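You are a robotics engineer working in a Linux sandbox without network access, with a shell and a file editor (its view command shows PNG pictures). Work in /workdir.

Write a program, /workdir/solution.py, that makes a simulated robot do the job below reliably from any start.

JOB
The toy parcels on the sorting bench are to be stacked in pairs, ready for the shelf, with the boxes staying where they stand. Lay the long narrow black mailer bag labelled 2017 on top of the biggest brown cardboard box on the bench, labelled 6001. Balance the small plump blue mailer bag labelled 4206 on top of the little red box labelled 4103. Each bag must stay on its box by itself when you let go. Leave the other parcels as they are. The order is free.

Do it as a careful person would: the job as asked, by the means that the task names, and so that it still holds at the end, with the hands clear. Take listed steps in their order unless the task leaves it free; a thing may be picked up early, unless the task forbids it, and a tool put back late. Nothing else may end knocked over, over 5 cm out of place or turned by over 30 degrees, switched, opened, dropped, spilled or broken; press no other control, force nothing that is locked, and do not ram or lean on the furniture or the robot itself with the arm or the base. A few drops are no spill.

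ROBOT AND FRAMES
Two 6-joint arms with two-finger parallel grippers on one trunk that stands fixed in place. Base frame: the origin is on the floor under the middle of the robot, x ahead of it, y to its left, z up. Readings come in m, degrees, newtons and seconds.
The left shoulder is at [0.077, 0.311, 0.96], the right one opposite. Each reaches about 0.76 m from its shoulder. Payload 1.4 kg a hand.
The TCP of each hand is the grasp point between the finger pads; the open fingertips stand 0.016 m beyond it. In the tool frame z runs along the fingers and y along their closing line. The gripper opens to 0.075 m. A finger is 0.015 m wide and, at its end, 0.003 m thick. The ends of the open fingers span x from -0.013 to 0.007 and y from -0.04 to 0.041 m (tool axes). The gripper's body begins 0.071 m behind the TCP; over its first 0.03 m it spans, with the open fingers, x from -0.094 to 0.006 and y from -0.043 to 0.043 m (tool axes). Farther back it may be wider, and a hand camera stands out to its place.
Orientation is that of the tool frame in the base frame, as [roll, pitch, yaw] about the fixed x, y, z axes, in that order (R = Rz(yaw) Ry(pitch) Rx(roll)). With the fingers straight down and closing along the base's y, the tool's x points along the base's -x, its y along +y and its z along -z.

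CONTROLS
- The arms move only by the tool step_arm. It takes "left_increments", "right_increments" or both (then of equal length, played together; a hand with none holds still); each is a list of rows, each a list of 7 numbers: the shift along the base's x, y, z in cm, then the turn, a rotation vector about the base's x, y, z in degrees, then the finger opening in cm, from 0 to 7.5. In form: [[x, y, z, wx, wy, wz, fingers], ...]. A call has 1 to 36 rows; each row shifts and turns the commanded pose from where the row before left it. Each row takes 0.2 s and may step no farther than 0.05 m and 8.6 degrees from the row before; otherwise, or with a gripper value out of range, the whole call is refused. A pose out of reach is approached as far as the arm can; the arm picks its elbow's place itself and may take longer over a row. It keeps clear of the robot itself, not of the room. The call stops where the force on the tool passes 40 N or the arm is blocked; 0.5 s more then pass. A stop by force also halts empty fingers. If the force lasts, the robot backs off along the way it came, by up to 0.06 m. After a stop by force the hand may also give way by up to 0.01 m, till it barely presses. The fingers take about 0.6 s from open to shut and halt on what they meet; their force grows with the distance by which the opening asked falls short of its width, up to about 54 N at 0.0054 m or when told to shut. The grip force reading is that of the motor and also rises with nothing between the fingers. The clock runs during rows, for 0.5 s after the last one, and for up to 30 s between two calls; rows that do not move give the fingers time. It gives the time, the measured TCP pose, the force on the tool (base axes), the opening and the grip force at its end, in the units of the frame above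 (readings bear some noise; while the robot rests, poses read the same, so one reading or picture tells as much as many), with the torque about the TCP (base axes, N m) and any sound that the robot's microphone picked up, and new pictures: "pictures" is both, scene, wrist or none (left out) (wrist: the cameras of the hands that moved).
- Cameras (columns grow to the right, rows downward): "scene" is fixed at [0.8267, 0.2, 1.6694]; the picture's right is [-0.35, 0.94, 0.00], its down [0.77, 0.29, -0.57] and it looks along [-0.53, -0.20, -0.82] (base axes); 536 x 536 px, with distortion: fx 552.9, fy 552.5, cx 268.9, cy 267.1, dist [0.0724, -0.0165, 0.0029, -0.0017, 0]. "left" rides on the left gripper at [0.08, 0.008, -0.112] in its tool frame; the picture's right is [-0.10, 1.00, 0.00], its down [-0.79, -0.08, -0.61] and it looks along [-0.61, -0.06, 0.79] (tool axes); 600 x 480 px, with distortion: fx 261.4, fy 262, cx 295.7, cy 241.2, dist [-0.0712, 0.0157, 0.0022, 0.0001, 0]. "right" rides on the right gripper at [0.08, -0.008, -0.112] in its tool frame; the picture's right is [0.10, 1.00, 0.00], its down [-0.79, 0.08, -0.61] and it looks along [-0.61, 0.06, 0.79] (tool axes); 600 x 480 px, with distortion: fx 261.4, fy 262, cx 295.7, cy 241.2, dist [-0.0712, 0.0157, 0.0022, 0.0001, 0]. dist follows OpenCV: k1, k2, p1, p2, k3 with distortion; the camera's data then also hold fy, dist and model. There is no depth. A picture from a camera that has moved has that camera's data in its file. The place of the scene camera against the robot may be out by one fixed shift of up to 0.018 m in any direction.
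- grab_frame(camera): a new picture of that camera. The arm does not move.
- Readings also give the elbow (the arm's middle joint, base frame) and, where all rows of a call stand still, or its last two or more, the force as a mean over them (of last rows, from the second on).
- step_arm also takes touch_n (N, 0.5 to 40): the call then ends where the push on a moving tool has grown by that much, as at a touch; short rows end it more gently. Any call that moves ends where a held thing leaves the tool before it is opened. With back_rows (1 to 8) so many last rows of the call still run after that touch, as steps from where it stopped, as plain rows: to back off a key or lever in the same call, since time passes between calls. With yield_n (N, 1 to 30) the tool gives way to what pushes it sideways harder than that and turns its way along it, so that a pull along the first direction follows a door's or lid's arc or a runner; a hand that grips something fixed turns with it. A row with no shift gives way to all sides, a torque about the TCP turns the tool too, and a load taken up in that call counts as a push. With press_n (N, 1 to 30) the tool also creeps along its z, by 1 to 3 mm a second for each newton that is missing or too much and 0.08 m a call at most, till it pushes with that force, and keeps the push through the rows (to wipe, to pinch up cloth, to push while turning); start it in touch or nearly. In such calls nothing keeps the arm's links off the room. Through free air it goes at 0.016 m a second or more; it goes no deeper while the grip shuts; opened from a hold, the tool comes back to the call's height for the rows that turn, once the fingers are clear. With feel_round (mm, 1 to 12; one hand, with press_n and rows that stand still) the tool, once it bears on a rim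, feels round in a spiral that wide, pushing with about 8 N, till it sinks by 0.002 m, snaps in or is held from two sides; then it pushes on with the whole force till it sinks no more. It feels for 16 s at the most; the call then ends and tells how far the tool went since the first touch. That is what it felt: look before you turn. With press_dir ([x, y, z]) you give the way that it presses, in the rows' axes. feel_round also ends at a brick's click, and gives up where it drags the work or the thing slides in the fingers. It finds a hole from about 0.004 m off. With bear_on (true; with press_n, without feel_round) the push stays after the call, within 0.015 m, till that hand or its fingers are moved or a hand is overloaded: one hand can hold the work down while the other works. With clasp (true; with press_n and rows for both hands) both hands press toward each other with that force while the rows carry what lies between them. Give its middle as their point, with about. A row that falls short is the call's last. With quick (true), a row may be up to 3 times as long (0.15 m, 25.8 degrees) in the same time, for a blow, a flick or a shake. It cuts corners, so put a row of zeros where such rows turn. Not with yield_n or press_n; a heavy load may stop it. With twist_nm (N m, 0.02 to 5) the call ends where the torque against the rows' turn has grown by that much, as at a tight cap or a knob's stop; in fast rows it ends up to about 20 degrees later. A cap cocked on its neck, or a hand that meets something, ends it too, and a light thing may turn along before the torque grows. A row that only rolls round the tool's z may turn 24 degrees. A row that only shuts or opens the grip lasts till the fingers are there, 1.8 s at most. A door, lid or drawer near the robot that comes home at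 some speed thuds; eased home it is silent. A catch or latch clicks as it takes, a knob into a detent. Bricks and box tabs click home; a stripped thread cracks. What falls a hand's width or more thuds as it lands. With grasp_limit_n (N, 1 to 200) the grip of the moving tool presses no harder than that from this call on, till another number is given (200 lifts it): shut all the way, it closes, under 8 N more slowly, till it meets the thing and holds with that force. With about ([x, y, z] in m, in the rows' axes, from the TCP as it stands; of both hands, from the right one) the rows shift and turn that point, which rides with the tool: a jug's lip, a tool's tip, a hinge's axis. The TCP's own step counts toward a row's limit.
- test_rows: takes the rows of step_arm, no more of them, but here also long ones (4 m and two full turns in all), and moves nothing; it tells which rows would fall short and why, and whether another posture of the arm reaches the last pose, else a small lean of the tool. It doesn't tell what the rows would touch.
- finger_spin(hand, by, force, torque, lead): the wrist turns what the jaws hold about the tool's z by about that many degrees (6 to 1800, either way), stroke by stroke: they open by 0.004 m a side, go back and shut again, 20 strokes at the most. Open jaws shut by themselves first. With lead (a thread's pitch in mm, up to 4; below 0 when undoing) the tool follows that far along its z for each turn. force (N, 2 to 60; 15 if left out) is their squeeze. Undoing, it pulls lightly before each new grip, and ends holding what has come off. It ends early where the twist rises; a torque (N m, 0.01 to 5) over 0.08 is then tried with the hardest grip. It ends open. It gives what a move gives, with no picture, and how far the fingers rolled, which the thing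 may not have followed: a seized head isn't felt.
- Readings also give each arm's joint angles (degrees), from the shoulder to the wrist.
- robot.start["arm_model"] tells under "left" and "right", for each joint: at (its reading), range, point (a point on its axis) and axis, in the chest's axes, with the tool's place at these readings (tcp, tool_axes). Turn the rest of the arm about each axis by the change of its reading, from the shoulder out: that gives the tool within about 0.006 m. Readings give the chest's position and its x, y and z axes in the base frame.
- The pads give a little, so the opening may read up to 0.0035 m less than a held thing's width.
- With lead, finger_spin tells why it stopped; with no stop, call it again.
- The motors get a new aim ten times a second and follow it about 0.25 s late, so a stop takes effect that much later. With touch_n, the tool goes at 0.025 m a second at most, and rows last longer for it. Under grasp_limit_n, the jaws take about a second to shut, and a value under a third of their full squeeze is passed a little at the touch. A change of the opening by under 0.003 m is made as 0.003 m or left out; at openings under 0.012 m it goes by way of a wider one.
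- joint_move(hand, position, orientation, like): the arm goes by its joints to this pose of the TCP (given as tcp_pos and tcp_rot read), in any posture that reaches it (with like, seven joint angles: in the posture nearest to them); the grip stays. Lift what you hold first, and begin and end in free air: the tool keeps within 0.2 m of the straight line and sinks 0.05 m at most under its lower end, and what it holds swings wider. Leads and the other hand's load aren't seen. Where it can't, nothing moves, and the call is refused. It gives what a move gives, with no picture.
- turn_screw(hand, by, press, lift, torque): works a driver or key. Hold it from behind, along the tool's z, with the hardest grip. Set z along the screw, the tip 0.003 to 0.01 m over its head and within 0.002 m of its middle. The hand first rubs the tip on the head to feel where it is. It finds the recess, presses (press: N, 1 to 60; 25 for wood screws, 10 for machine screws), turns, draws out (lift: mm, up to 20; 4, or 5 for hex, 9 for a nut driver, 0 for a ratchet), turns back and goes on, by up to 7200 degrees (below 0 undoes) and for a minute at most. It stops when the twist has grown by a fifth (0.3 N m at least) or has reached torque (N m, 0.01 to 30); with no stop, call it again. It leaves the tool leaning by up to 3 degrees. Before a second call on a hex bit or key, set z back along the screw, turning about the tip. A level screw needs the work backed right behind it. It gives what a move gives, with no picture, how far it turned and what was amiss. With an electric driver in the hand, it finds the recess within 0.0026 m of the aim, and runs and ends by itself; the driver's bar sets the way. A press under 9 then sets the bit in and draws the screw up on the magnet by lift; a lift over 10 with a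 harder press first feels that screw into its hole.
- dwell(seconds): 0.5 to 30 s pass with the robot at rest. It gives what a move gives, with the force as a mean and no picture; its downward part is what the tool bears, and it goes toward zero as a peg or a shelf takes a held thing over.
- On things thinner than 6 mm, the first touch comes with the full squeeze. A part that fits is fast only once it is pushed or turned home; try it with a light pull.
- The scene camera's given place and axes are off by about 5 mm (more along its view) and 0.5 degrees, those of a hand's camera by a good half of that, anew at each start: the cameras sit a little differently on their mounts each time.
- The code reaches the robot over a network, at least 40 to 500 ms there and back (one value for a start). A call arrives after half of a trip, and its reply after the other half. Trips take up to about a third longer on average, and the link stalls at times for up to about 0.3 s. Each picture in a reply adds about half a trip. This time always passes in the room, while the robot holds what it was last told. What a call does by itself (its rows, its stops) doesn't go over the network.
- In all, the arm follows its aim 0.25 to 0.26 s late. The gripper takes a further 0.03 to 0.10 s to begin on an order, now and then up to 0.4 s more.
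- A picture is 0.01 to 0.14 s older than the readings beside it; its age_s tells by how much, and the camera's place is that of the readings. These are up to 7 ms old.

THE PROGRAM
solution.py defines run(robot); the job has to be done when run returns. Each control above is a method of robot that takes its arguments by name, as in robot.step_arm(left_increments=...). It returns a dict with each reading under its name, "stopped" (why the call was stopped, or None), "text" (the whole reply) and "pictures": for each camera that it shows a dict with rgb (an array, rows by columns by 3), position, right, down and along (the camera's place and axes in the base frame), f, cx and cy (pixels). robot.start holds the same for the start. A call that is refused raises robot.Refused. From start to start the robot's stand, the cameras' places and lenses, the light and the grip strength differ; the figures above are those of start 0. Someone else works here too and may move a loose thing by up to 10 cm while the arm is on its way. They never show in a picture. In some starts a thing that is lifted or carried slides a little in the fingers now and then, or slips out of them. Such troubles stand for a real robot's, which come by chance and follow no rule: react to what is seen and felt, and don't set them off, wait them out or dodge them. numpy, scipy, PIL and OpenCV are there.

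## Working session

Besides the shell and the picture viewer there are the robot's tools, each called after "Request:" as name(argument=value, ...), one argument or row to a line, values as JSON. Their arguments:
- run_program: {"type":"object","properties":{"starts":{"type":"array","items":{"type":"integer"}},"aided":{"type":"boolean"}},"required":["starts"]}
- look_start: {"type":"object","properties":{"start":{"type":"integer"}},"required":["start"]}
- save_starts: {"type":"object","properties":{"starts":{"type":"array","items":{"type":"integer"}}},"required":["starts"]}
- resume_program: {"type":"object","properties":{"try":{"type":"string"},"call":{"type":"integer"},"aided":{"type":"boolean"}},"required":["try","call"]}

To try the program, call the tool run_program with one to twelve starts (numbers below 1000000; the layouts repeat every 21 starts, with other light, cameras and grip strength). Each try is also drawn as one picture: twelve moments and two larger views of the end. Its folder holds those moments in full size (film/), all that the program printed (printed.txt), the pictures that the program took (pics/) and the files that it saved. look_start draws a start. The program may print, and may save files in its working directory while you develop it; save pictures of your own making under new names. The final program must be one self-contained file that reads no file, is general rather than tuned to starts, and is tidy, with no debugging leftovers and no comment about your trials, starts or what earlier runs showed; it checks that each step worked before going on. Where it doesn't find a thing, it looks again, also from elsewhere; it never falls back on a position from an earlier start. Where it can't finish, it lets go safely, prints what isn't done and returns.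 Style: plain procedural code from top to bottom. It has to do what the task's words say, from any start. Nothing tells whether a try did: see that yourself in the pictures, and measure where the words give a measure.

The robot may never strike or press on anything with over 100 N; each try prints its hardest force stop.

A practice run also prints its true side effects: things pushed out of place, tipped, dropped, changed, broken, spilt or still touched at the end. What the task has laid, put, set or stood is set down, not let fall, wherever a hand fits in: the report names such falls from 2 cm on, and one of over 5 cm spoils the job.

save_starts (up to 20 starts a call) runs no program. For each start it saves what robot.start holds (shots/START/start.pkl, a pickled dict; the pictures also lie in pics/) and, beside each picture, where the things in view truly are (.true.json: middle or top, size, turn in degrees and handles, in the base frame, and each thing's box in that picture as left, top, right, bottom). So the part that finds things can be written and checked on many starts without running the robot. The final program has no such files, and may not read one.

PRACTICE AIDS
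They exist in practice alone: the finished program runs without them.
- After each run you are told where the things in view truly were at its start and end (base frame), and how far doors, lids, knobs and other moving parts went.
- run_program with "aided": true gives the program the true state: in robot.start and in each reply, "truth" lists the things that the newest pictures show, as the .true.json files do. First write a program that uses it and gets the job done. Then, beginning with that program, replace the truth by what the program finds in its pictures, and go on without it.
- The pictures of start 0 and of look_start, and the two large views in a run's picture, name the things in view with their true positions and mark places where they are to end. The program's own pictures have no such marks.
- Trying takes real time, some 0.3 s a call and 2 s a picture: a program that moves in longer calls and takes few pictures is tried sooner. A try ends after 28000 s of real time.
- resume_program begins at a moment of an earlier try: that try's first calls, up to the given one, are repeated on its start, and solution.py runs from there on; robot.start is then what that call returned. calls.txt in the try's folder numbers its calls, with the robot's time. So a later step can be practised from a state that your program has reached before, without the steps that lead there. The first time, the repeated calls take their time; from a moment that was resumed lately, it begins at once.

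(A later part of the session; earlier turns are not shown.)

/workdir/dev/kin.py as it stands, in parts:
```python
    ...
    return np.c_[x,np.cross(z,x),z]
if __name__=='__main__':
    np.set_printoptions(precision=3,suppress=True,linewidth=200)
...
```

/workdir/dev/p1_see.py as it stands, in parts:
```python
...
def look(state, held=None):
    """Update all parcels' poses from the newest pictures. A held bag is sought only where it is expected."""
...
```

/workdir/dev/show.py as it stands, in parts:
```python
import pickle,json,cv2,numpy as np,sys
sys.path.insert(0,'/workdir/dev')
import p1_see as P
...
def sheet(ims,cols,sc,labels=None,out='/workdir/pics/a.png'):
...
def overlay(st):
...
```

View /workdir/runs/010_start0/film.png

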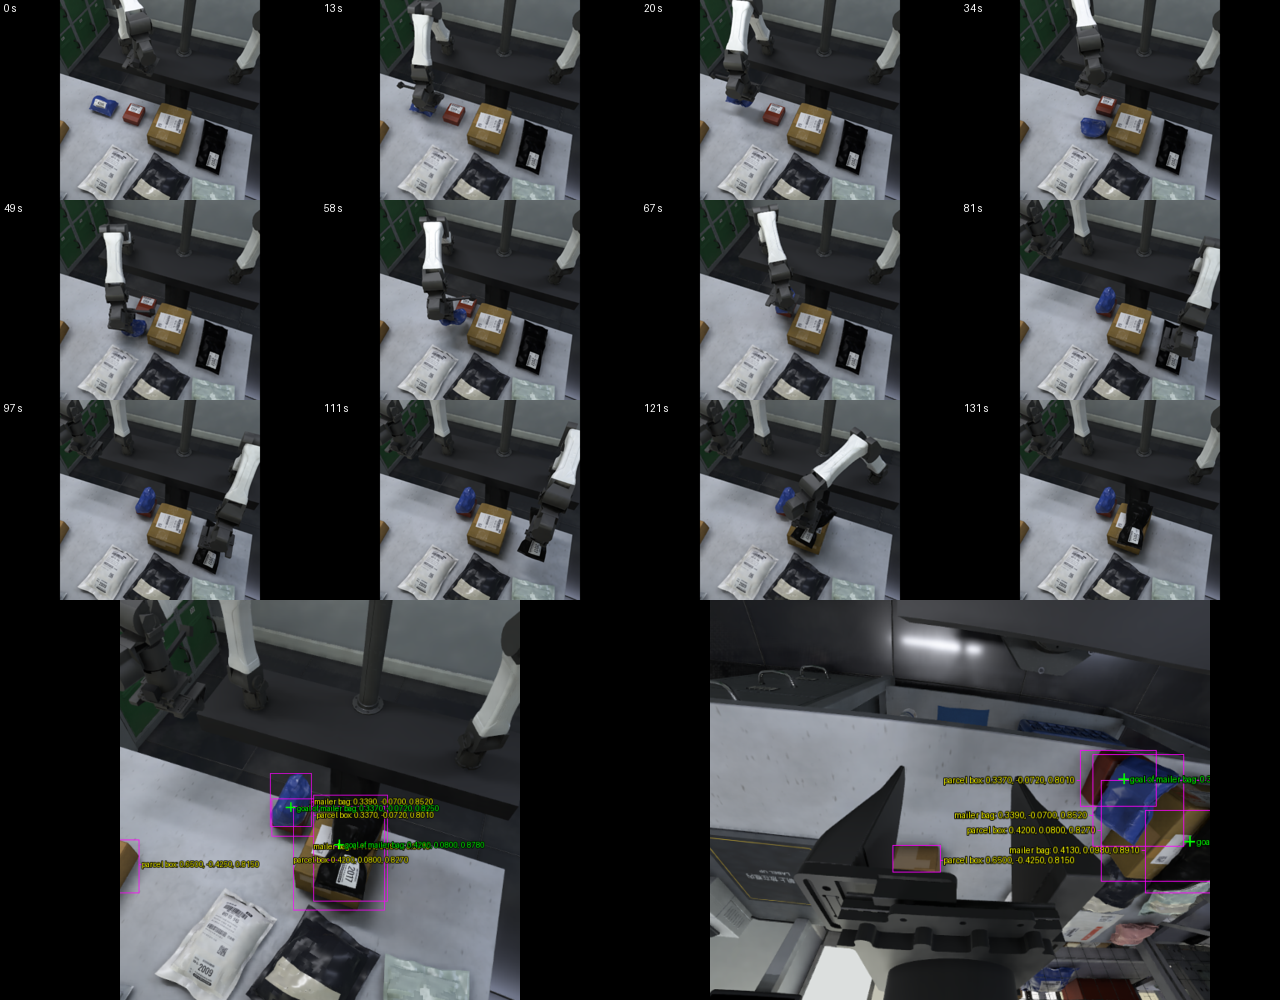

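```bash
cd /workdir/runs; ls 010_start0; cat 010_start0/log.txt
```

```text
calls.txt
film
film.png
log.txt
pics
printed.txt
rec.pkl
solution.py
LOOK0  brown 1.12 [417,88,779] 0 | red 1.13 [396,-103,779] 179 | blue 1.36 [404,-264,781] 89 | black 1.01 [417,289,779] 2 {'r': [-3.0, 0.0, 1.0], 'l': [3.0, -1.0, 0.0]}
  r t=5.0 p=[ 0.402 -0.284  0.967] e=[-1. -0.  2.] Fz=0.0 o=0.075 gf=0.1  
LOOK1  brown 0.98/0.97 [420,88,780] 0 | red 1.11/1.10 [400,-104,780] 179 | blue 1.38/1.38 [406,-266,780] 89 | black 0.74/0.72 [418,289,778] 2 {'r': [-1.0, 2.0, 0.0]}
  r t=7.6 p=[ 0.408 -0.266  0.893] e=[ 2. -0.  4.] Fz=1.9 o=0.075 gf=0.1  
LOOK2  brown 0.96/0.96 [421,88,781] 0 | red 0.93/0.93 [401,-104,780] 179 | blue 0.92/0.92 [406,-266,778] 89 | black 0.73/0.72 [419,289,778] 2 {'r': [-1.0, 2.0, -0.0]}
   way right [89.  0.  0. 15.]
  r t=9.7 p=[ 0.409 -0.266  0.872] e=[3. 1. 5.] Fz=2.2 o=0.075 gf=0.0  
  r t=11.6 p=[ 0.41  -0.265  0.816] e=[7. 2. 8.] Fz=2.3 o=0.075 gf=0.1  
  r t=12.7 p=[ 0.41  -0.266  0.814] e=[6. 1. 7.] Fz=3.3 o=0.0534 gf=2.7 stopped in row 1 (right hand): the held thing left the tool; 
  r t=13.5 p=[ 0.41  -0.267  0.814] e=[7. 0. 7.] Fz=2.9 o=0.0534 gf=2.1  
  r t=14.6 p=[ 0.411 -0.266  0.814] e=[7. 1. 7.] Fz=2.5 o=0.0382 gf=6.0  
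  r t=15.6 p=[ 0.41  -0.267  0.814] e=[7. 0. 7.] Fz=3.2 o=0.0258 gf=3.4 stopped in row 2 (right hand): the held thing left the tool; 
  r t=16.8 p=[ 0.409 -0.265  0.814] e=[6. 2. 7.] Fz=2.5 o=0.0238 gf=5.7  
  r t=18.6 p=[ 0.404 -0.266  0.835] e=[-5. -1. -9.] Fz=-4.5 o=0.0238 gf=5.7  
  r t=20.1 p=[ 0.411 -0.265  0.891] e=[-3. -1. -9.] Fz=-3.9 o=0.0238 gf=5.5  
LOOK3 blue brown 0.96/0.96 [423,88,780] 0 | red 0.46/0.46 [404,-104,780] 179 | blue  [406,-265,848] 91 | black 0.73/0.72 [421,289,778] 2 {'r': [2.0, 0.0, 1.0]}
   slid [-5.37  -0.664 -6.498]
  r t=23.4 p=[ 0.409 -0.102  0.898] e=[ 2.  1. -1.] Fz=-2.8 o=0.0238 gf=5.6  
LOOK4 blue brown 0.96/0.96 [421,90,781] 180 | red 0.36/0.36 [402,-101,781] 1 | blue  [404,-104,856] 89 | black 0.74/0.72 [420,292,778] 2 {'r': [-1.0, -1.0, -0.0]}
   slid [-5.051 -2.676 -5.207]
  r t=25.3 p=[ 0.404 -0.1    0.874] e=[2. 1. 2.] Fz=-0.5 o=0.0238 gf=5.7  
  r t=26.8 p=[ 0.401 -0.1    0.859] e=[1. 1. 1.] Fz=-0.2 o=0.0237 gf=5.5  
  r t=27.8 p=[ 0.401 -0.1    0.859] e=[1. 1. 2.] Fz=-0.5 o=0.0498 gf=0.4  
  r t=29.2 p=[ 0.401 -0.101  0.859] e=[1. 1. 2.] Fz=-0.9 o=0.0749 gf=0.3  
  r t=30.9 p=[ 0.398 -0.102  0.875] e=[-2. -2. -9.] Fz=-3.0 o=0.0749 gf=0.4  
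  r t=32.5 p=[ 0.401 -0.099  0.92 ] e=[-2. -1. -8.] Fz=-2.2 o=0.0749 gf=0.0  
  r t=34.0 p=[ 0.389 -0.127  1.002] e=[ 0. -0. -5.] Fz=0.2 o=0.0749 gf=0.1  
LOOK5  brown 1.32/1.32 [420,91,781] 180 | red 0.82/-0.38 [333,-64,781] 0 | blue 1.60/-0.85 [465,-74,779] 104 | black 0.72/0.71 [419,293,779] 1 {'r': [-2.0, 1.0, -0.0]}
  r t=40.7 p=[ 0.45  -0.063  0.96 ] e=[ 1. -2. -3.] Fz=0.0 o=0.0749 gf=0.1  
LOOK6  brown 1.08/1.08 [420,91,781] 0 | red 1.34/1.33 [332,-64,781] 2 | blue 1.62/1.57 [469,-77,780] 105 | black 0.74/0.73 [419,293,778] 1 {'r': [-1.0, 2.0, 2.0]}
  r t=43.4 p=[ 0.47  -0.076  0.897] e=[1. 1. 8.] Fz=1.0 o=0.0749 gf=0.1  
LOOK7  brown 1.01/1.01 [420,88,781] 180 | red 0.48/0.47 [330,-68,781] 2 | blue 1.36/1.35 [469,-79,781] 105 | black 0.74/0.74 [419,290,778] 2 {'r': [-1.0, 3.0, 1.0]}
   way right [285.   0.   0.  13.]
  r t=45.5 p=[ 0.469 -0.078  0.876] e=[0. 2. 6.] Fz=2.5 o=0.0749 gf=0.2  
  r t=47.6 p=[ 0.47  -0.08   0.822] e=[ 1.  1. 13.] Fz=3.3 o=0.0749 gf=0.3  
  r t=48.6 p=[ 0.469 -0.08   0.821] e=[ 0.  1. 11.] Fz=2.2 o=0.0554 gf=2.2  
  r t=50.0 p=[ 0.469 -0.079  0.822] e=[ 0.  2. 12.] Fz=1.4 o=0.0406 gf=2.7 stopped in row 1 (right hand): the held thing left the tool; 
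  r t=50.8 p=[ 0.47  -0.079  0.819] e=[ 2.  2. 10.] Fz=3.9 o=0.0403 gf=3.1  
  r t=52.3 p=[ 0.471 -0.079  0.819] e=[ 3.  2. 10.] Fz=3.7 o=0.0253 gf=6.4  
  r t=54.1 p=[ 0.467 -0.081  0.837] e=[ -4.  -2. -12.] Fz=-2.8 o=0.0253 gf=5.5  
  r t=55.5 p=[ 0.474 -0.078  0.889] e=[ -1.  -2. -14.] Fz=-3.8 o=0.0251 gf=6.6  
LOOK8 blue brown 1.00/1.00 [425,88,779] 0 | red 0.45/0.42 [339,-65,778] 1 | blue  [470,-79,840] 104 | black 0.74/0.74 [423,291,777] 2 {'r': [-2.0, 1.0, 1.0]}
   slid [ -3.404  -0.888 -12.244]
  r t=58.0 p=[ 0.454 -0.079  0.891] e=[114. -16. -13.] Fz=-1.8 o=0.0251 gf=5.8 stopped in row 2 (right hand): the held thing left the tool; 
  r t=61.0 p=[ 0.34  -0.065  0.899] e=[ 1. -2. -5.] Fz=-0.3 o=0.0251 gf=5.7  
LOOK9 blue brown 1.19/1.19 [420,92,780] 180 | red 0.37/0.37 [335,-60,780] 2 | blue  [340,-72,848] 178 | black 0.70/0.68 [420,294,779] 1 {'r': [-4.0, -0.0, 1.0]}
   slid [ -0.344  -6.809 -14.69 ]
  r t=63.1 p=[ 0.337 -0.059  0.879] e=[2. 1. 3.] Fz=0.6 o=0.0251 gf=5.8  
  r t=64.5 p=[ 0.335 -0.059  0.865] e=[1. 2. 3.] Fz=0.2 o=0.0251 gf=5.7  
  r t=65.6 p=[ 0.335 -0.059  0.865] e=[2. 2. 3.] Fz=0.8 o=0.0501 gf=0.1  
  r t=67.4 p=[ 0.335 -0.059  0.865] e=[1. 2. 3.] Fz=0.9 o=0.075 gf=0.0  
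  r t=69.1 p=[ 0.333 -0.061  0.884] e=[-2. -1. -6.] Fz=-2.3 o=0.075 gf=0.0  
  r t=70.7 p=[ 0.335 -0.06   0.924] e=[-1.  1. -7.] Fz=-2.9 o=0.075 gf=0.0  
  r t=72.1 p=[ 0.306 -0.066  1.001] e=[ 2.  2. -5.] Fz=-2.4 o=0.075 gf=0.1  
LOOK10  brown 1.32/1.32 [420,91,781] 180 | red 0.15/0.15 [337,-62,781] 1 | blue 1.54/1.54 [336,-61,823] 1 | black 0.93/0.92 [419,293,778] 1 {'r': [-3.0, 0.0, 0.0]}
  r t=75.8 p=[ 0.261 -0.36   1.012] e=[1. 0. 2.] Fz=1.3 o=0.075 gf=0.0  
  l t=78.2 p=[0.398 0.293 0.937] e=[-2.  0.  3.] Fz=-1.4 o=0.075 gf=0.0  
LOOK11  brown 1.28/1.28 [423,80,775] 180 | red 0.13/0.13 [339,-74,776] 2 | blue 0.80/0.77 [337,-71,823] 3 | black 1.19/1.18 [423,282,779] 1 {'l': [2.0, -4.0, -1.0]}
  l t=80.9 p=[0.424 0.287 0.866] e=[2. 5. 5.] Fz=1.1 o=0.075 gf=0.2  
LOOK12  brown 1.25/1.25 [423,77,779] 0 | red 0.13/0.12 [340,-77,779] 1 | blue 0.82/0.77 [337,-75,822] 4 | black 0.67/0.67 [423,278,780] 2 {'l': [1.0, -4.0, 1.0]}
   way left [ 2. 10.  0. 10.]
  l t=83.0 p=[0.42  0.279 0.84 ] e=[-0.  1. -1.] Fz=-1.0 o=0.075 gf=0.2  
  l t=84.8 p=[0.425 0.277 0.806] e=[ 4.  0. 19.] Fz=9.5 o=0.0749 gf=0.2  
  l t=86.2 p=[0.425 0.278 0.802] e=[ 4.  1. 15.] Fz=6.4 o=0.0531 gf=1.7  
  l t=87.8 p=[0.426 0.279 0.804] e=[ 5.  2. 16.] Fz=2.9 o=0.0403 gf=2.4 stopped in row 1 (left hand): the held thing left the tool;  
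  l t=88.6 p=[0.426 0.277 0.801] e=[ 5.  0. 13.] Fz=6.7 o=0.0403 gf=2.5  
  l t=90.3 p=[0.427 0.277 0.799] e=[ 6.  0. 12.] Fz=6.8 o=0.0182 gf=6.0  
  l t=91.1 p=[0.428 0.276 0.8  ] e=[ 7. -1. 12.] Fz=6.9 o=0.0293 gf=0.2  
  l t=92.5 p=[0.428 0.276 0.8  ] e=[ 7. -1. 12.] Fz=7.7 o=0.0398 gf=0.0  
  l t=94.6 p=[0.424 0.277 0.814] e=[ -3.  -0. -10.] Fz=-2.3 o=0.0445 gf=0.1  
  l t=96.2 p=[0.427 0.278 0.86 ] e=[ -3.  -0. -10.] Fz=-0.8 o=0.0546 gf=0.1  
  l t=97.3 p=[0.421 0.278 0.856] e=[ 0.  0. -6.] Fz=1.2 o=0.0746 gf=0.0  
LOOK13  brown 1.25/1.25 [423,77,780] 0 | red 0.13/0.13 [340,-77,780] 1 | blue 0.83/0.77 [336,-76,822] 4 | black 0.56/0.56 [421,277,778] 175 {'l': [-0.0, -3.0, 0.0]}
   way left [-5. 10.  0. 11.]
  l t=99.3 p=[0.42  0.278 0.839] e=[ 2.  1. -0.] Fz=1.4 o=0.0746 gf=0.0  
  l t=101.1 p=[0.423 0.277 0.798] e=[ 6.  1. 13.] Fz=7.2 o=0.0746 gf=0.0  
  l t=102.8 p=[0.423 0.274 0.796] e=[ 7. -2. 12.] Fz=8.2 o=0.0536 gf=3.3  
  l t=103.8 p=[0.424 0.274 0.796] e=[ 7. -2. 12.] Fz=8.2 o=0.0405 gf=4.8  
  l t=105.4 p=[0.424 0.271 0.799] e=[ 8. -5. 15.] Fz=0.6 o=0.021 gf=6.1 stopped in row 2 (left hand): the held thing left the tool;  
  l t=106.7 p=[0.426 0.273 0.796] e=[10. -3. 12.] Fz=7.5 o=0.021 gf=5.9  
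  l t=108.7 p=[0.423 0.274 0.817] e=[ -3.   1. -10.] Fz=-2.5 o=0.021 gf=5.4  
  l t=110.9 p=[0.428 0.273 0.95 ] e=[ -2.   2. -12.] Fz=-2.5 o=0.0211 gf=7.8  
LOOK14 black brown 1.33/1.33 [426,78,781] 0 | red 0.13/0.12 [342,-76,781] 1 | blue 0.82/0.77 [337,-75,821] 4 | black  [424,277,925] 174 {'l': [-0.0, -4.0, 1.0]}
   slid [-6.759  3.907  5.148]
  l t=114.5 p=[0.425 0.079 0.959] e=[-0.  2. -5.] Fz=-3.1 o=0.0208 gf=5.1  
LOOK15 black brown 0.39/0.39 [427,80,779] 180 | red 0.12/0.11 [343,-76,779] 0 | blue 0.73/0.66 [341,-71,820] 5 | black  [418,87,929] 180 {'l': [1.0, 1.0, 0.0]}
   slid [-9.492  7.728 -0.183]
  l t=116.9 p=[0.426 0.081 0.907] e=[ 2.  1. -9.] Fz=2.1 o=0.021 gf=5.6  
  l t=118.0 p=[0.425 0.08  0.908] e=[ 3.  2. -6.] Fz=2.4 o=0.0205 gf=3.2  
  l t=119.4 p=[0.425 0.081 0.908] e=[ 3.  3. -6.] Fz=-0.6 o=0.0306 gf=0.1  
  l t=120.8 p=[0.427 0.08  0.908] e=[ 4.  2. -6.] Fz=0.5 o=0.0395 gf=0.0  
  l t=122.4 p=[0.424 0.084 0.923] e=[-1.  4. -9.] Fz=-3.1 o=0.0454 gf=0.0  
  l t=124.0 p=[0.426 0.08  0.976] e=[-0.  4. -1.] Fz=-5.5 o=0.0546 gf=0.0  
  l t=125.5 p=[0.373 0.102 1.034] e=[ 2.  0. -4.] Fz=2.0 o=0.075 gf=0.2  
LOOK16  brown 0.34/0.33 [426,81,777] 0 | red 0.23/0.22 [343,-74,777] 1 | blue 1.52/1.45 [342,-70,822] 3 | black 1.13/0.90 [419,103,875] 4 {'l': [-1.0, -3.0, -1.0]}
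  l t=129.4 p=[0.261 0.438 1.007] e=[ 1. -2. -3.] Fz=-3.0 o=0.075 gf=0.1  
LOOK17  brown 0.41/0.41 [427,80,779] 0 | red 0.43/0.43 [343,-73,779] 2 | blue 1.51/1.45 [343,-72,823] 3 | black 0.62/0.57 [419,102,875] 5 {'r': [-2.0, 0.0, 2.0], 'l': [0.0, 0.0, 0.0]}
```

```bash
cd /workdir/dev; cat > rp.py <<'EOF'
import sys,pickle,glob,cv2,numpy as np,copy
sys.path.insert(0,'/workdir/dev')
import p1_see as P, show as S
def load(run,start):
    R=pickle.load(open(f'/workdir/runs/{run}_start{start}/rec.pkl','rb'))
    for e in R:
        for n,p in e['reading']['pictures'].items(): p['rgb']=cv2.imdecode(p['rgb'],cv2.IMREAD_UNCHANGED)
    return R
def state_of(e):
    st=copy.deepcopy(e['before']); st['reading']=e['reading']; st['arms']=e['arms']; return st
def txt(st):
    return ' | '.join(f"{n} {'/'.join('%.2f' % x for x in st['score'].get(n, []))} {np.round(p[:3]*1000).astype(int).tolist()} {np.degrees(p[3])%180:.0f}".replace(', ', ',') for n, p in st['things'].items())
if __name__=='__main__':
    run,start=sys.argv[1:3]; R=load(run,start); ims=[];lab=[]
    for k in map(int,sys.argv[3:]):
        st=state_of(R[k]); P.look(st,R[k]['held']); print(k,txt(st))
        o=S.overlay(st); ims+=o; lab+=[f"{k} {v['name']} t={R[k]['reading']['clock']}" for v in st['views']]
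    S.sheet(ims,2 if len(ims)<=4 else 4 if len(ims)>6 else 2,1 if len(ims)<=4 else .75,lab)
EOF
python3 rp.py 010 0 3 4 5
```

```text
3 brown 0.96/0.96 [423,88,780] 0 | red 0.46/0.46 [404,-104,780] 179 | blue  [406,-265,848] 91 | black 0.73/0.72 [421,289,778] 2
4 brown 0.96/0.96 [421,90,781] 180 | red 0.36/0.36 [402,-101,781] 1 | blue  [404,-104,856] 89 | black 0.74/0.72 [420,292,778] 2
5 brown 1.32/1.32 [420,91,781] 180 | red 0.82/-0.38 [333,-64,781] 0 | blue 1.60/-0.85 [465,-74,779] 104 | black 0.72/0.71 [419,293,779] 1
```

View /workdir/pics/a.png

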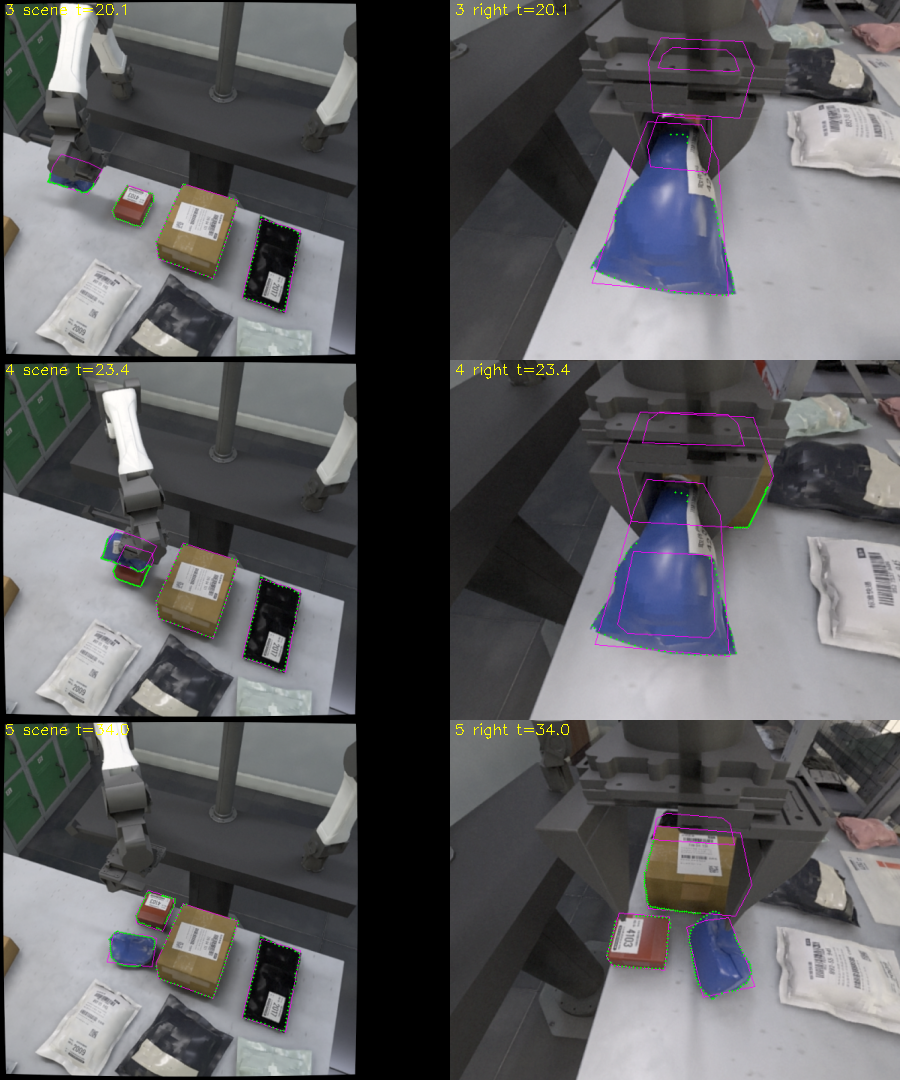

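```bash
cd /workdir/runs; cat 010_start1/log.txt | cut -c1-230
```

```text
LOOK0  brown 0.63 [529,31,780] 180 | red 1.54 [508,-160,780] 179 | blue 0.77 [518,-322,780] 90 | black 0.95 [528,231,780] 1 {'r': [1.0, 1.0, 3.0], 'l': [-1.0, -0.0, 1.0]}
  r t=5.0 p=[ 0.504 -0.341  0.967] e=[-0.  1.  3.] Fz=-2.0 o=0.0749 gf=0.1  
LOOK1  brown 0.59/0.59 [529,33,779] 180 | red 1.63/1.62 [508,-156,779] 0 | blue 1.11/1.10 [517,-317,777] 90 | black 0.86/0.86 [528,234,778] 1 {'r': [2.0, -0.0, 2.0]}
  r t=8.0 p=[ 0.511 -0.317  0.893] e=[2. 0. 8.] Fz=2.1 o=0.0749 gf=0.1  
LOOK2  brown 0.47/0.47 [527,34,780] 180 | red 1.30/1.24 [506,-155,780] 1 | blue 0.97/0.97 [514,-316,777] 89 | black 0.86/0.86 [526,235,779] 1 {'r': [2.0, -1.0, 2.0]}
   way right [89.  0. -5. 23.]
  r t=10.1 p=[ 0.51  -0.317  0.873] e=[ 1. -1.  7.] Fz=1.5 o=0.0749 gf=0.1  
  r t=12.0 p=[ 0.511 -0.317  0.819] e=[-1. -2. 14.] Fz=4.8 o=0.0749 gf=0.0  
  r t=13.6 p=[ 0.511 -0.318  0.818] e=[-1. -3. 13.] Fz=4.6 o=0.0551 gf=0.6  
  r t=14.8 p=[ 0.51  -0.318  0.816] e=[-1. -3. 12.] Fz=4.3 o=0.0392 gf=4.4  
  r t=16.5 p=[ 0.51  -0.319  0.818] e=[-1. -4. 13.] Fz=1.0 o=0.0248 gf=7.3 stopped in row 3 (right hand): the held thing left the tool; 
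  r t=17.7 p=[ 0.512 -0.318  0.815] e=[ 0. -3. 11.] Fz=3.6 o=0.0248 gf=6.5  
  r t=19.7 p=[ 0.505 -0.317  0.828] e=[ -7.   0. -17.] Fz=-4.1 o=0.0248 gf=5.4  
  r t=21.1 p=[ 0.515 -0.317  0.888] e=[ -4.   1. -15.] Fz=-3.0 o=0.0248 gf=5.2  
LOOK3 blue brown 0.46/0.46 [527,33,781] 180 | red 0.87/0.86 [506,-155,781] 1 | blue  [517,-315,843] 90 | black 0.86/0.86 [526,234,779] 1 {'r': [1.0, 0.0, -0.0]}
   slid [ 0.348  2.113 -8.143]
  r t=24.3 p=[ 0.509 -0.156  0.899] e=[ 0.  0. -5.] Fz=-3.3 o=0.0245 gf=5.2  
LOOK4 blue brown 0.93/0.93 [528,35,778] 179 | red 0.34/0.34 [508,-155,778] 1 | blue  [510,-153,855] 95 | black 0.86/0.86 [528,236,778] 1 {'r': [1.0, 1.0, 0.0]}
   slid [ 0.442  3.079 -6.989]
  r t=26.3 p=[ 0.508 -0.154  0.868] e=[ 1.  1. -1.] Fz=-0.3 o=0.0245 gf=5.1  
  r t=27.7 p=[ 0.508 -0.154  0.859] e=[3. 2. 0.] Fz=1.8 o=0.0245 gf=5.2  
  r t=28.7 p=[ 0.51  -0.153  0.857] e=[ 5.  2. -2.] Fz=1.9 o=0.0497 gf=0.0  
  r t=30.1 p=[ 0.51  -0.153  0.856] e=[ 5.  2. -3.] Fz=0.9 o=0.0745 gf=0.1  
  r t=31.7 p=[ 0.506 -0.154  0.874] e=[  0.  -1. -10.] Fz=-1.8 o=0.0745 gf=0.4  
  r t=33.2 p=[ 0.502 -0.153  0.917] e=[ -0.  -1. -12.] Fz=-3.5 o=0.0745 gf=0.0  
  r t=34.6 p=[ 0.485 -0.18   0.996] e=[ 1.  1. -8.] Fz=0.4 o=0.0745 gf=0.0  
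LOOK5  brown 1.19/1.19 [527,32,778] 0 | red 1.25/0.10 [455,-152,777] 1 | blue 1.51/-0.61 [569,-140,780] 98 | black 0.85/0.84 [527,234,779] 1 {'r': [-1.0, 1.0, 2.0]}
  r t=37.5 p=[ 0.496 -0.168  0.995] e=[-43. -40.  31.] Fz=-6.9 o=0.0745 gf=0.0  ['right hand out of reach, approached as far as the arm can: row 6 (row 6: joint 4 at its end (1 is at the shoulder); short by 0.003 m and 4.0 degrees
LOOK6  brown 1.26/1.26 [527,31,778] 180 | red 1.24/1.24 [454,-151,778] 0 | blue 1.35/1.31 [568,-138,782] 96 | black 0.83/0.83 [526,233,779] 1 {'r': [-1.0, 1.0, 2.0]}
  r t=40.0 p=[ 0.509 -0.163  0.98 ] e=[-51. -24.  90.] Fz=-3.7 o=0.0745 gf=0.0  ['right hand out of reach, approached as far as the arm can: row 4 (row 4: joint 4 at its end (1 is at the shoulder); short by 0.006 m and 7.0 degrees
LOOK7  brown 1.31/1.31 [525,32,778] 180 | red 0.77/0.77 [452,-150,778] 1 | blue 1.34/1.34 [566,-137,782] 96 | black 0.81/0.81 [525,234,779] 1 {'r': [-0.0, 2.0, 3.0]}
   way right [276.   0.   5.  22.]
  r t=45.2 p=[ 0.553 -0.14   0.861] e=[ -7.  -2. -11.] Fz=-0.1 o=0.0745 gf=0.0  
  r t=46.8 p=[ 0.566 -0.137  0.83 ] e=[-6. -2.  3.] Fz=1.1 o=0.0745 gf=0.5  
  r t=47.7 p=[ 0.564 -0.137  0.829] e=[-8. -2.  1.] Fz=1.3 o=0.0547 gf=1.1  
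  r t=49.4 p=[ 0.565 -0.137  0.829] e=[-7. -2.  2.] Fz=0.2 o=0.0382 gf=3.7 stopped in row 1 (right hand): the held thing left the tool; 
  r t=50.2 p=[ 0.569 -0.136  0.829] e=[-3. -1.  2.] Fz=-0.6 o=0.0382 gf=3.1  
  r t=51.8 p=[ 0.571 -0.136  0.829] e=[-1. -1.  2.] Fz=1.1 o=0.0238 gf=5.1 stopped in row 1 (right hand): the held thing left the tool; 
  r t=52.9 p=[ 0.571 -0.136  0.83 ] e=[-1. -1.  3.] Fz=0.1 o=0.0234 gf=4.5  
  r t=54.7 p=[ 0.567 -0.137  0.852] e=[-4. -1. -8.] Fz=-1.8 o=0.0234 gf=3.7  
  r t=55.9 p=[ 0.574 -0.135  0.89 ] e=[-1. -0. -8.] Fz=-3.8 o=0.0234 gf=3.8  
LOOK8 blue brown 0.50/0.50 [530,33,782] 0 | red 1.33/1.33 [458,-149,782] 0 | blue  [574,-142,835] 92 | black 0.86/0.86 [529,233,779] 1 {'r': [1.0, 2.0, 2.0]}
   slid [ -1.06   -7.311 -17.887]
  r t=60.0 p=[ 0.459 -0.153  0.9  ] e=[-0. -4. -9.] Fz=-0.6 o=0.0234 gf=2.6  
LOOK9 blue brown 1.61/1.61 [528,35,779] 180 | red 0.36/0.36 [456,-148,779] 1 | blue  [466,-159,845] 177 | black 0.86/0.86 [527,236,779] 1 {'r': [1.0, 0.0, 2.0]}
   slid [  7.333  -6.622 -17.715]
  r t=62.3 p=[ 0.456 -0.153  0.871] e=[ 1. -4. -7.] Fz=0.2 o=0.0234 gf=3.6  
  r t=63.5 p=[ 0.456 -0.151  0.871] e=[ 1. -6. -3.] Fz=1.3 o=0.0234 gf=3.7  
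  r t=64.5 p=[ 0.455 -0.15   0.871] e=[-0. -5. -3.] Fz=0.5 o=0.0504 gf=0.0  
  r t=65.8 p=[ 0.455 -0.15   0.871] e=[-1. -5. -3.] Fz=-1.3 o=0.0749 gf=0.0  
  r t=67.2 p=[ 0.455 -0.154  0.89 ] e=[-1. -1. -6.] Fz=-0.4 o=0.0749 gf=0.1  
  r t=68.8 p=[ 0.456 -0.154  0.931] e=[-1. -1. -6.] Fz=-2.3 o=0.0749 gf=0.2  
  r t=70.2 p=[ 0.413 -0.16   1.001] e=[ 1. -0. -4.] Fz=2.7 o=0.0749 gf=0.1  
LOOK10  brown 1.20/1.20 [529,36,779] 180 | red 0.40/0.39 [456,-148,779] 1 | blue 1.55/1.49 [467,-152,823] 177 | black 0.89/0.88 [528,237,779] 1 {'r': [1.0, 1.0, 3.0]}
  r t=73.6 p=[ 0.262 -0.359  1.009] e=[ 2.  1. -1.] Fz=2.3 o=0.0749 gf=0.2  
  l t=76.6 p=[0.488 0.241 0.936] e=[-0.  3.  1.] Fz=-2.0 o=0.0749 gf=0.0  
LOOK11  brown 0.40/0.40 [531,28,776] 180 | red 0.28/0.26 [459,-149,776] 0 | blue 0.84/0.83 [468,-158,826] 177 | black 1.09/1.09 [530,228,777] 1 {'l': [1.0, -2.0, 1.0]}
  l t=79.5 p=[0.519 0.231 0.852] e=[-3.  2. -5.] Fz=-0.3 o=0.0749 gf=0.1  
LOOK12  brown 0.55/0.55 [530,29,780] 180 | red 0.28/0.28 [459,-154,780] 2 | blue 0.84/0.84 [467,-161,825] 177 | black 0.76/0.74 [530,227,778] 2 {'l': [1.0, -3.0, 1.0]}
   way left [ 2. 30.  0. 30.]
  l t=81.6 p=[0.522 0.229 0.845] e=[-0.  2.  6.] Fz=1.3 o=0.0749 gf=0.1  
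  l t=83.6 p=[0.535 0.224 0.803] e=[12. -1. 25.] Fz=8.4 o=0.0749 gf=0.1  
  l t=85.0 p=[0.536 0.225 0.8  ] e=[13.  0. 22.] Fz=6.8 o=0.0533 gf=2.4  
  l t=86.6 p=[0.538 0.225 0.8  ] e=[15.  0. 22.] Fz=5.8 o=0.0385 gf=3.3  
  l t=88.2 p=[0.543 0.227 0.805] e=[19.  3. 27.] Fz=1.4 o=0.0169 gf=4.6 stopped in row 2 (left hand): the held thing left the tool;  
  l t=89.6 p=[0.542 0.226 0.801] e=[19.  1. 23.] Fz=7.8 o=0.0169 gf=4.8  
  l t=90.6 p=[0.542 0.226 0.801] e=[19.  1. 23.] Fz=6.8 o=0.0292 gf=0.0  
  l t=92.0 p=[0.542 0.225 0.801] e=[19.  1. 23.] Fz=7.8 o=0.0396 gf=0.1  
  l t=94.3 p=[0.539 0.226 0.824] e=[-3. -0. -2.] Fz=0.6 o=0.0446 gf=0.0  
  l t=95.7 p=[0.539 0.225 0.849] e=[ -5.  -1. -14.] Fz=-2.6 o=0.0547 gf=0.1  
  l t=97.1 p=[0.518 0.227 0.849] e=[ -5.  -0. -10.] Fz=-0.9 o=0.0745 gf=0.0  
LOOK13  brown 0.55/0.55 [528,29,780] 180 | red 0.28/0.28 [457,-155,780] 2 | blue 0.85/0.84 [466,-161,824] 177 | black 0.72/0.71 [532,225,779] 3 {'l': [1.0, -2.0, 1.0]}
   way left [ 3. 30.  0. 30.]
  l t=99.1 p=[0.525 0.224 0.844] e=[ 0. -1.  4.] Fz=1.7 o=0.0745 gf=0.1  
  l t=100.9 p=[0.532 0.224 0.801] e=[ 7. -2. 19.] Fz=6.6 o=0.0745 gf=0.7  
  l t=102.8 p=[0.535 0.226 0.799] e=[10. -0. 18.] Fz=6.8 o=0.0536 gf=2.6  
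  l t=104.1 p=[0.537 0.228 0.801] e=[11.  3. 19.] Fz=1.9 o=0.0414 gf=2.4 stopped in row 1 (left hand): the held thing left the tool;  
  l t=104.9 p=[0.537 0.225 0.798] e=[12. -1. 16.] Fz=5.4 o=0.0389 gf=3.3  
  l t=106.5 p=[0.542 0.225 0.801] e=[16. -0. 20.] Fz=0.0 o=0.0223 gf=3.5 stopped in row 2 (left hand): the held thing left the tool;  
  l t=107.7 p=[0.54  0.224 0.799] e=[15. -2. 17.] Fz=4.2 o=0.0223 gf=3.5  
  l t=109.9 p=[0.533 0.226 0.819] e=[ -7.   2. -10.] Fz=-1.2 o=0.0216 gf=0.5 stopped in row 8 (left hand): the held thing left the tool;  
  l t=110.9 p=[0.533 0.226 0.819] e=[-0.  0. -0.] Fz=0.3 o=0.0306 gf=0.0  
  l t=112.2 p=[0.533 0.226 0.818] e=[-0.  1. -1.] Fz=-0.1 o=0.0396 gf=0.2  
  l t=113.8 p=[0.53  0.226 0.834] e=[ -3.   1. -10.] Fz=-2.1 o=0.0446 gf=0.1  
  l t=115.4 p=[0.533 0.225 0.877] e=[ -2.   1. -11.] Fz=-1.4 o=0.0547 gf=0.0  
  l t=116.8 p=[0.486 0.229 0.952] e=[-1. -0.  3.] Fz=-1.3 o=0.0749 gf=0.1  
LOOK14  brown 0.45/0.45 [528,25,778] 180 | red 0.08/0.06 [457,-155,778] 2 | blue 0.84/0.83 [465,-163,824] 177 | black 1.23/1.23 [538,224,777] 179 {'l': [-0.0, -1.0, -0.0]}
  l t=118.8 p=[0.497 0.227 0.934] e=[-1.  1.  2.] Fz=-3.0 o=0.0749 gf=0.1  
LOOK15  brown 0.36/0.36 [529,25,779] 0 | red 0.23/0.22 [457,-156,779] 1 | blue 0.84/0.84 [466,-164,824] 177 | black 1.24/1.23 [538,223,777] 179 {'l': [-1.0, -2.0, 1.0]}
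  l t=121.6 p=[0.53  0.225 0.852] e=[-1.  1. -6.] Fz=-1.0 o=0.0749 gf=0.1  
LOOK16  brown 0.54/0.54 [528,27,780] 180 | red 0.29/0.28 [457,-157,780] 2 | blue 0.84/0.84 [465,-164,823] 177 | black 0.64/0.62 [539,224,776] 0 {'l': [0.0, -2.0, 1.0]}
   way left [ 0. 30.  0. 30.]
  l t=123.7 p=[0.533 0.224 0.844] e=[ 1. -0.  7.] Fz=2.3 o=0.0749 gf=0.0  
  l t=125.6 p=[0.541 0.224 0.799] e=[10. -0. 23.] Fz=7.2 o=0.0749 gf=0.1  
  l t=126.6 p=[0.544 0.223 0.798] e=[13. -1. 22.] Fz=5.4 o=0.0551 gf=2.2  
  l t=128.0 p=[0.548 0.221 0.801] e=[17. -3. 25.] Fz=0.6 o=0.04 gf=2.7 stopped in row 1 (left hand): the held thing left the tool;  
  l t=129.0 p=[0.548 0.221 0.798] e=[18. -3. 22.] Fz=6.0 o=0.0403 gf=2.7  
  l t=130.6 p=[0.551 0.219 0.801] e=[20. -6. 25.] Fz=0.3 o=0.0191 gf=3.0 stopped in row 2 (left hand): the held thing left the tool;  
  l t=131.8 p=[0.552 0.219 0.802] e=[22. -5. 26.] Fz=0.5 o=0.0158 gf=2.4 stopped in row 2 (left hand): the held thing left the tool;  
  l t=133.2 p=[0.55  0.221 0.799] e=[20. -4. 23.] Fz=4.2 o=0.0166 gf=2.5  
  l t=134.1 p=[0.55  0.221 0.799] e=[20. -4. 23.] Fz=4.6 o=0.0284 gf=0.1  
  l t=135.5 p=[0.551 0.221 0.798] e=[20. -3. 23.] Fz=5.3 o=0.0392 gf=0.1  
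  l t=137.9 p=[0.548 0.221 0.823] e=[-2. -0. -1.] Fz=-0.7 o=0.0454 gf=0.1  
  l t=139.3 p=[0.548 0.222 0.848] e=[ -4.   0. -12.] Fz=-1.9 o=0.0551 gf=0.1  
  l t=140.7 p=[0.529 0.224 0.849] e=[-2. -0. -8.] Fz=0.0 o=0.0749 gf=0.0  
LOOK17  brown 0.54/0.54 [527,28,780] 180 | red 0.29/0.29 [455,-157,780] 1 | blue 0.84/0.84 [464,-163,823] 177 | black 0.54/0.53 [541,225,778] 5 {'l': [0.0, -2.0, 0.0]}
   way left [ 5. 30.  0. 31.]
  l t=142.8 p=[0.534 0.225 0.845] e=[1. 0. 6.] Fz=2.1 o=0.0749 gf=0.1  
  l t=144.8 p=[0.541 0.224 0.798] e=[ 8.  0. 20.] Fz=6.5 o=0.0749 gf=0.0  
  l t=145.8 p=[0.546 0.221 0.798] e=[13. -3. 20.] Fz=6.6 o=0.0551 gf=0.4  
  l t=147.3 p=[0.548 0.225 0.8  ] e=[15.  1. 23.] Fz=0.5 o=0.0389 gf=2.8 stopped in row 1 (left hand): the held thing left the tool;  
  l t=148.1 p=[0.548 0.223 0.798] e=[15. -1. 20.] Fz=6.6 o=0.0392 gf=3.5  
  l t=149.9 p=[0.55 0.22 0.8 ] e=[17. -4. 23.] Fz=-0.2 o=0.022 gf=5.5 stopped in row 3 (left hand): the held thing left the tool;  
  l t=151.1 p=[0.55  0.22  0.799] e=[17. -5. 21.] Fz=6.7 o=0.022 gf=6.5  
  l t=153.2 p=[0.542 0.22  0.821] e=[-7.  0. -8.] Fz=-0.7 o=0.0216 gf=5.2  
  l t=155.4 p=[0.553 0.22  0.949] e=[ -4.   0. -10.] Fz=-3.0 o=0.0216 gf=5.4  
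LOOK18 black brown 0.17/0.17 [528,28,780] 179 | red 0.02/0.00 [455,-157,780] 1 | blue 0.84/0.84 [467,-161,821] 177 | black  [552,218,921] 3 {'l': [1.0, -3.0, 0.0]}
   slid [-7.892 -1.74   2.108]
  l t=158.8 p=[0.524 0.028 0.959] e=[-2.  1. -2.] Fz=-3.5 o=0.0216 gf=5.2  
LOOK19 black brown 0.34/0.34 [530,29,781] 179 | red 0.00/0.00 [455,-157,781] 1 | blue 0.27/0.11 [470,-159,823] 176 | black  [523,28,929] 178 {'l': [1.0, -3.0, -0.0]}
   slid [-7.301  0.359  0.509]
  l t=161.1 p=[0.518 0.032 0.902] e=[ -5.   3. -15.] Fz=-1.6 o=0.0216 gf=5.1  
  l t=162.3 p=[0.524 0.028 0.916] e=[-4.  1. -2.] Fz=-3.1 o=0.0216 gf=5.1  
  l t=164.1 p=[0.524 0.029 0.916] e=[-4.  2. -2.] Fz=-0.4 o=0.031 gf=0.1  
  l t=165.4 p=[0.524 0.029 0.916] e=[-4.  2. -2.] Fz=0.8 o=0.04 gf=0.0  
  l t=167.0 p=[0.522 0.029 0.938] e=[-2.  1. -2.] Fz=-3.3 o=0.0446 gf=0.0  
  l t=168.4 p=[0.523 0.029 0.971] e=[-2.  1. -7.] Fz=1.0 o=0.0547 gf=0.0  ["left hand out of reach, approached as far as the arm can: row 4 (row 4: the arm can't take that pose from this posture; short by 0.009 m and 0.0 degre"]
  l t=170.0 p=[0.446 0.064 1.039] e=[ 3.  0. -7.] Fz=2.1 o=0.0749 gf=0.0  
LOOK20  brown 0.53/0.53 [529,27,777] 180 | red 0.31/0.27 [456,-158,777] 1 | blue 0.90/0.88 [467,-162,824] 177 | black 0.84/0.84 [534,26,872] 176 {'l': [1.0, -1.0, -1.0]}
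  l t=174.5 p=[0.262 0.44  1.008] e=[ 2.  0. -2.] Fz=0.2 o=0.0749 gf=0.0  
LOOK21  brown 0.44/0.43 [531,27,779] 0 | red 0.34/0.34 [458,-158,779] 1 | blue 0.84/0.83 [467,-162,824] 177 | black 0.49/0.48 [533,26,874] 175 {'r': [2.0, 0.0, 2.0], 'l': [0.0, 0.0, 0.0]}
```

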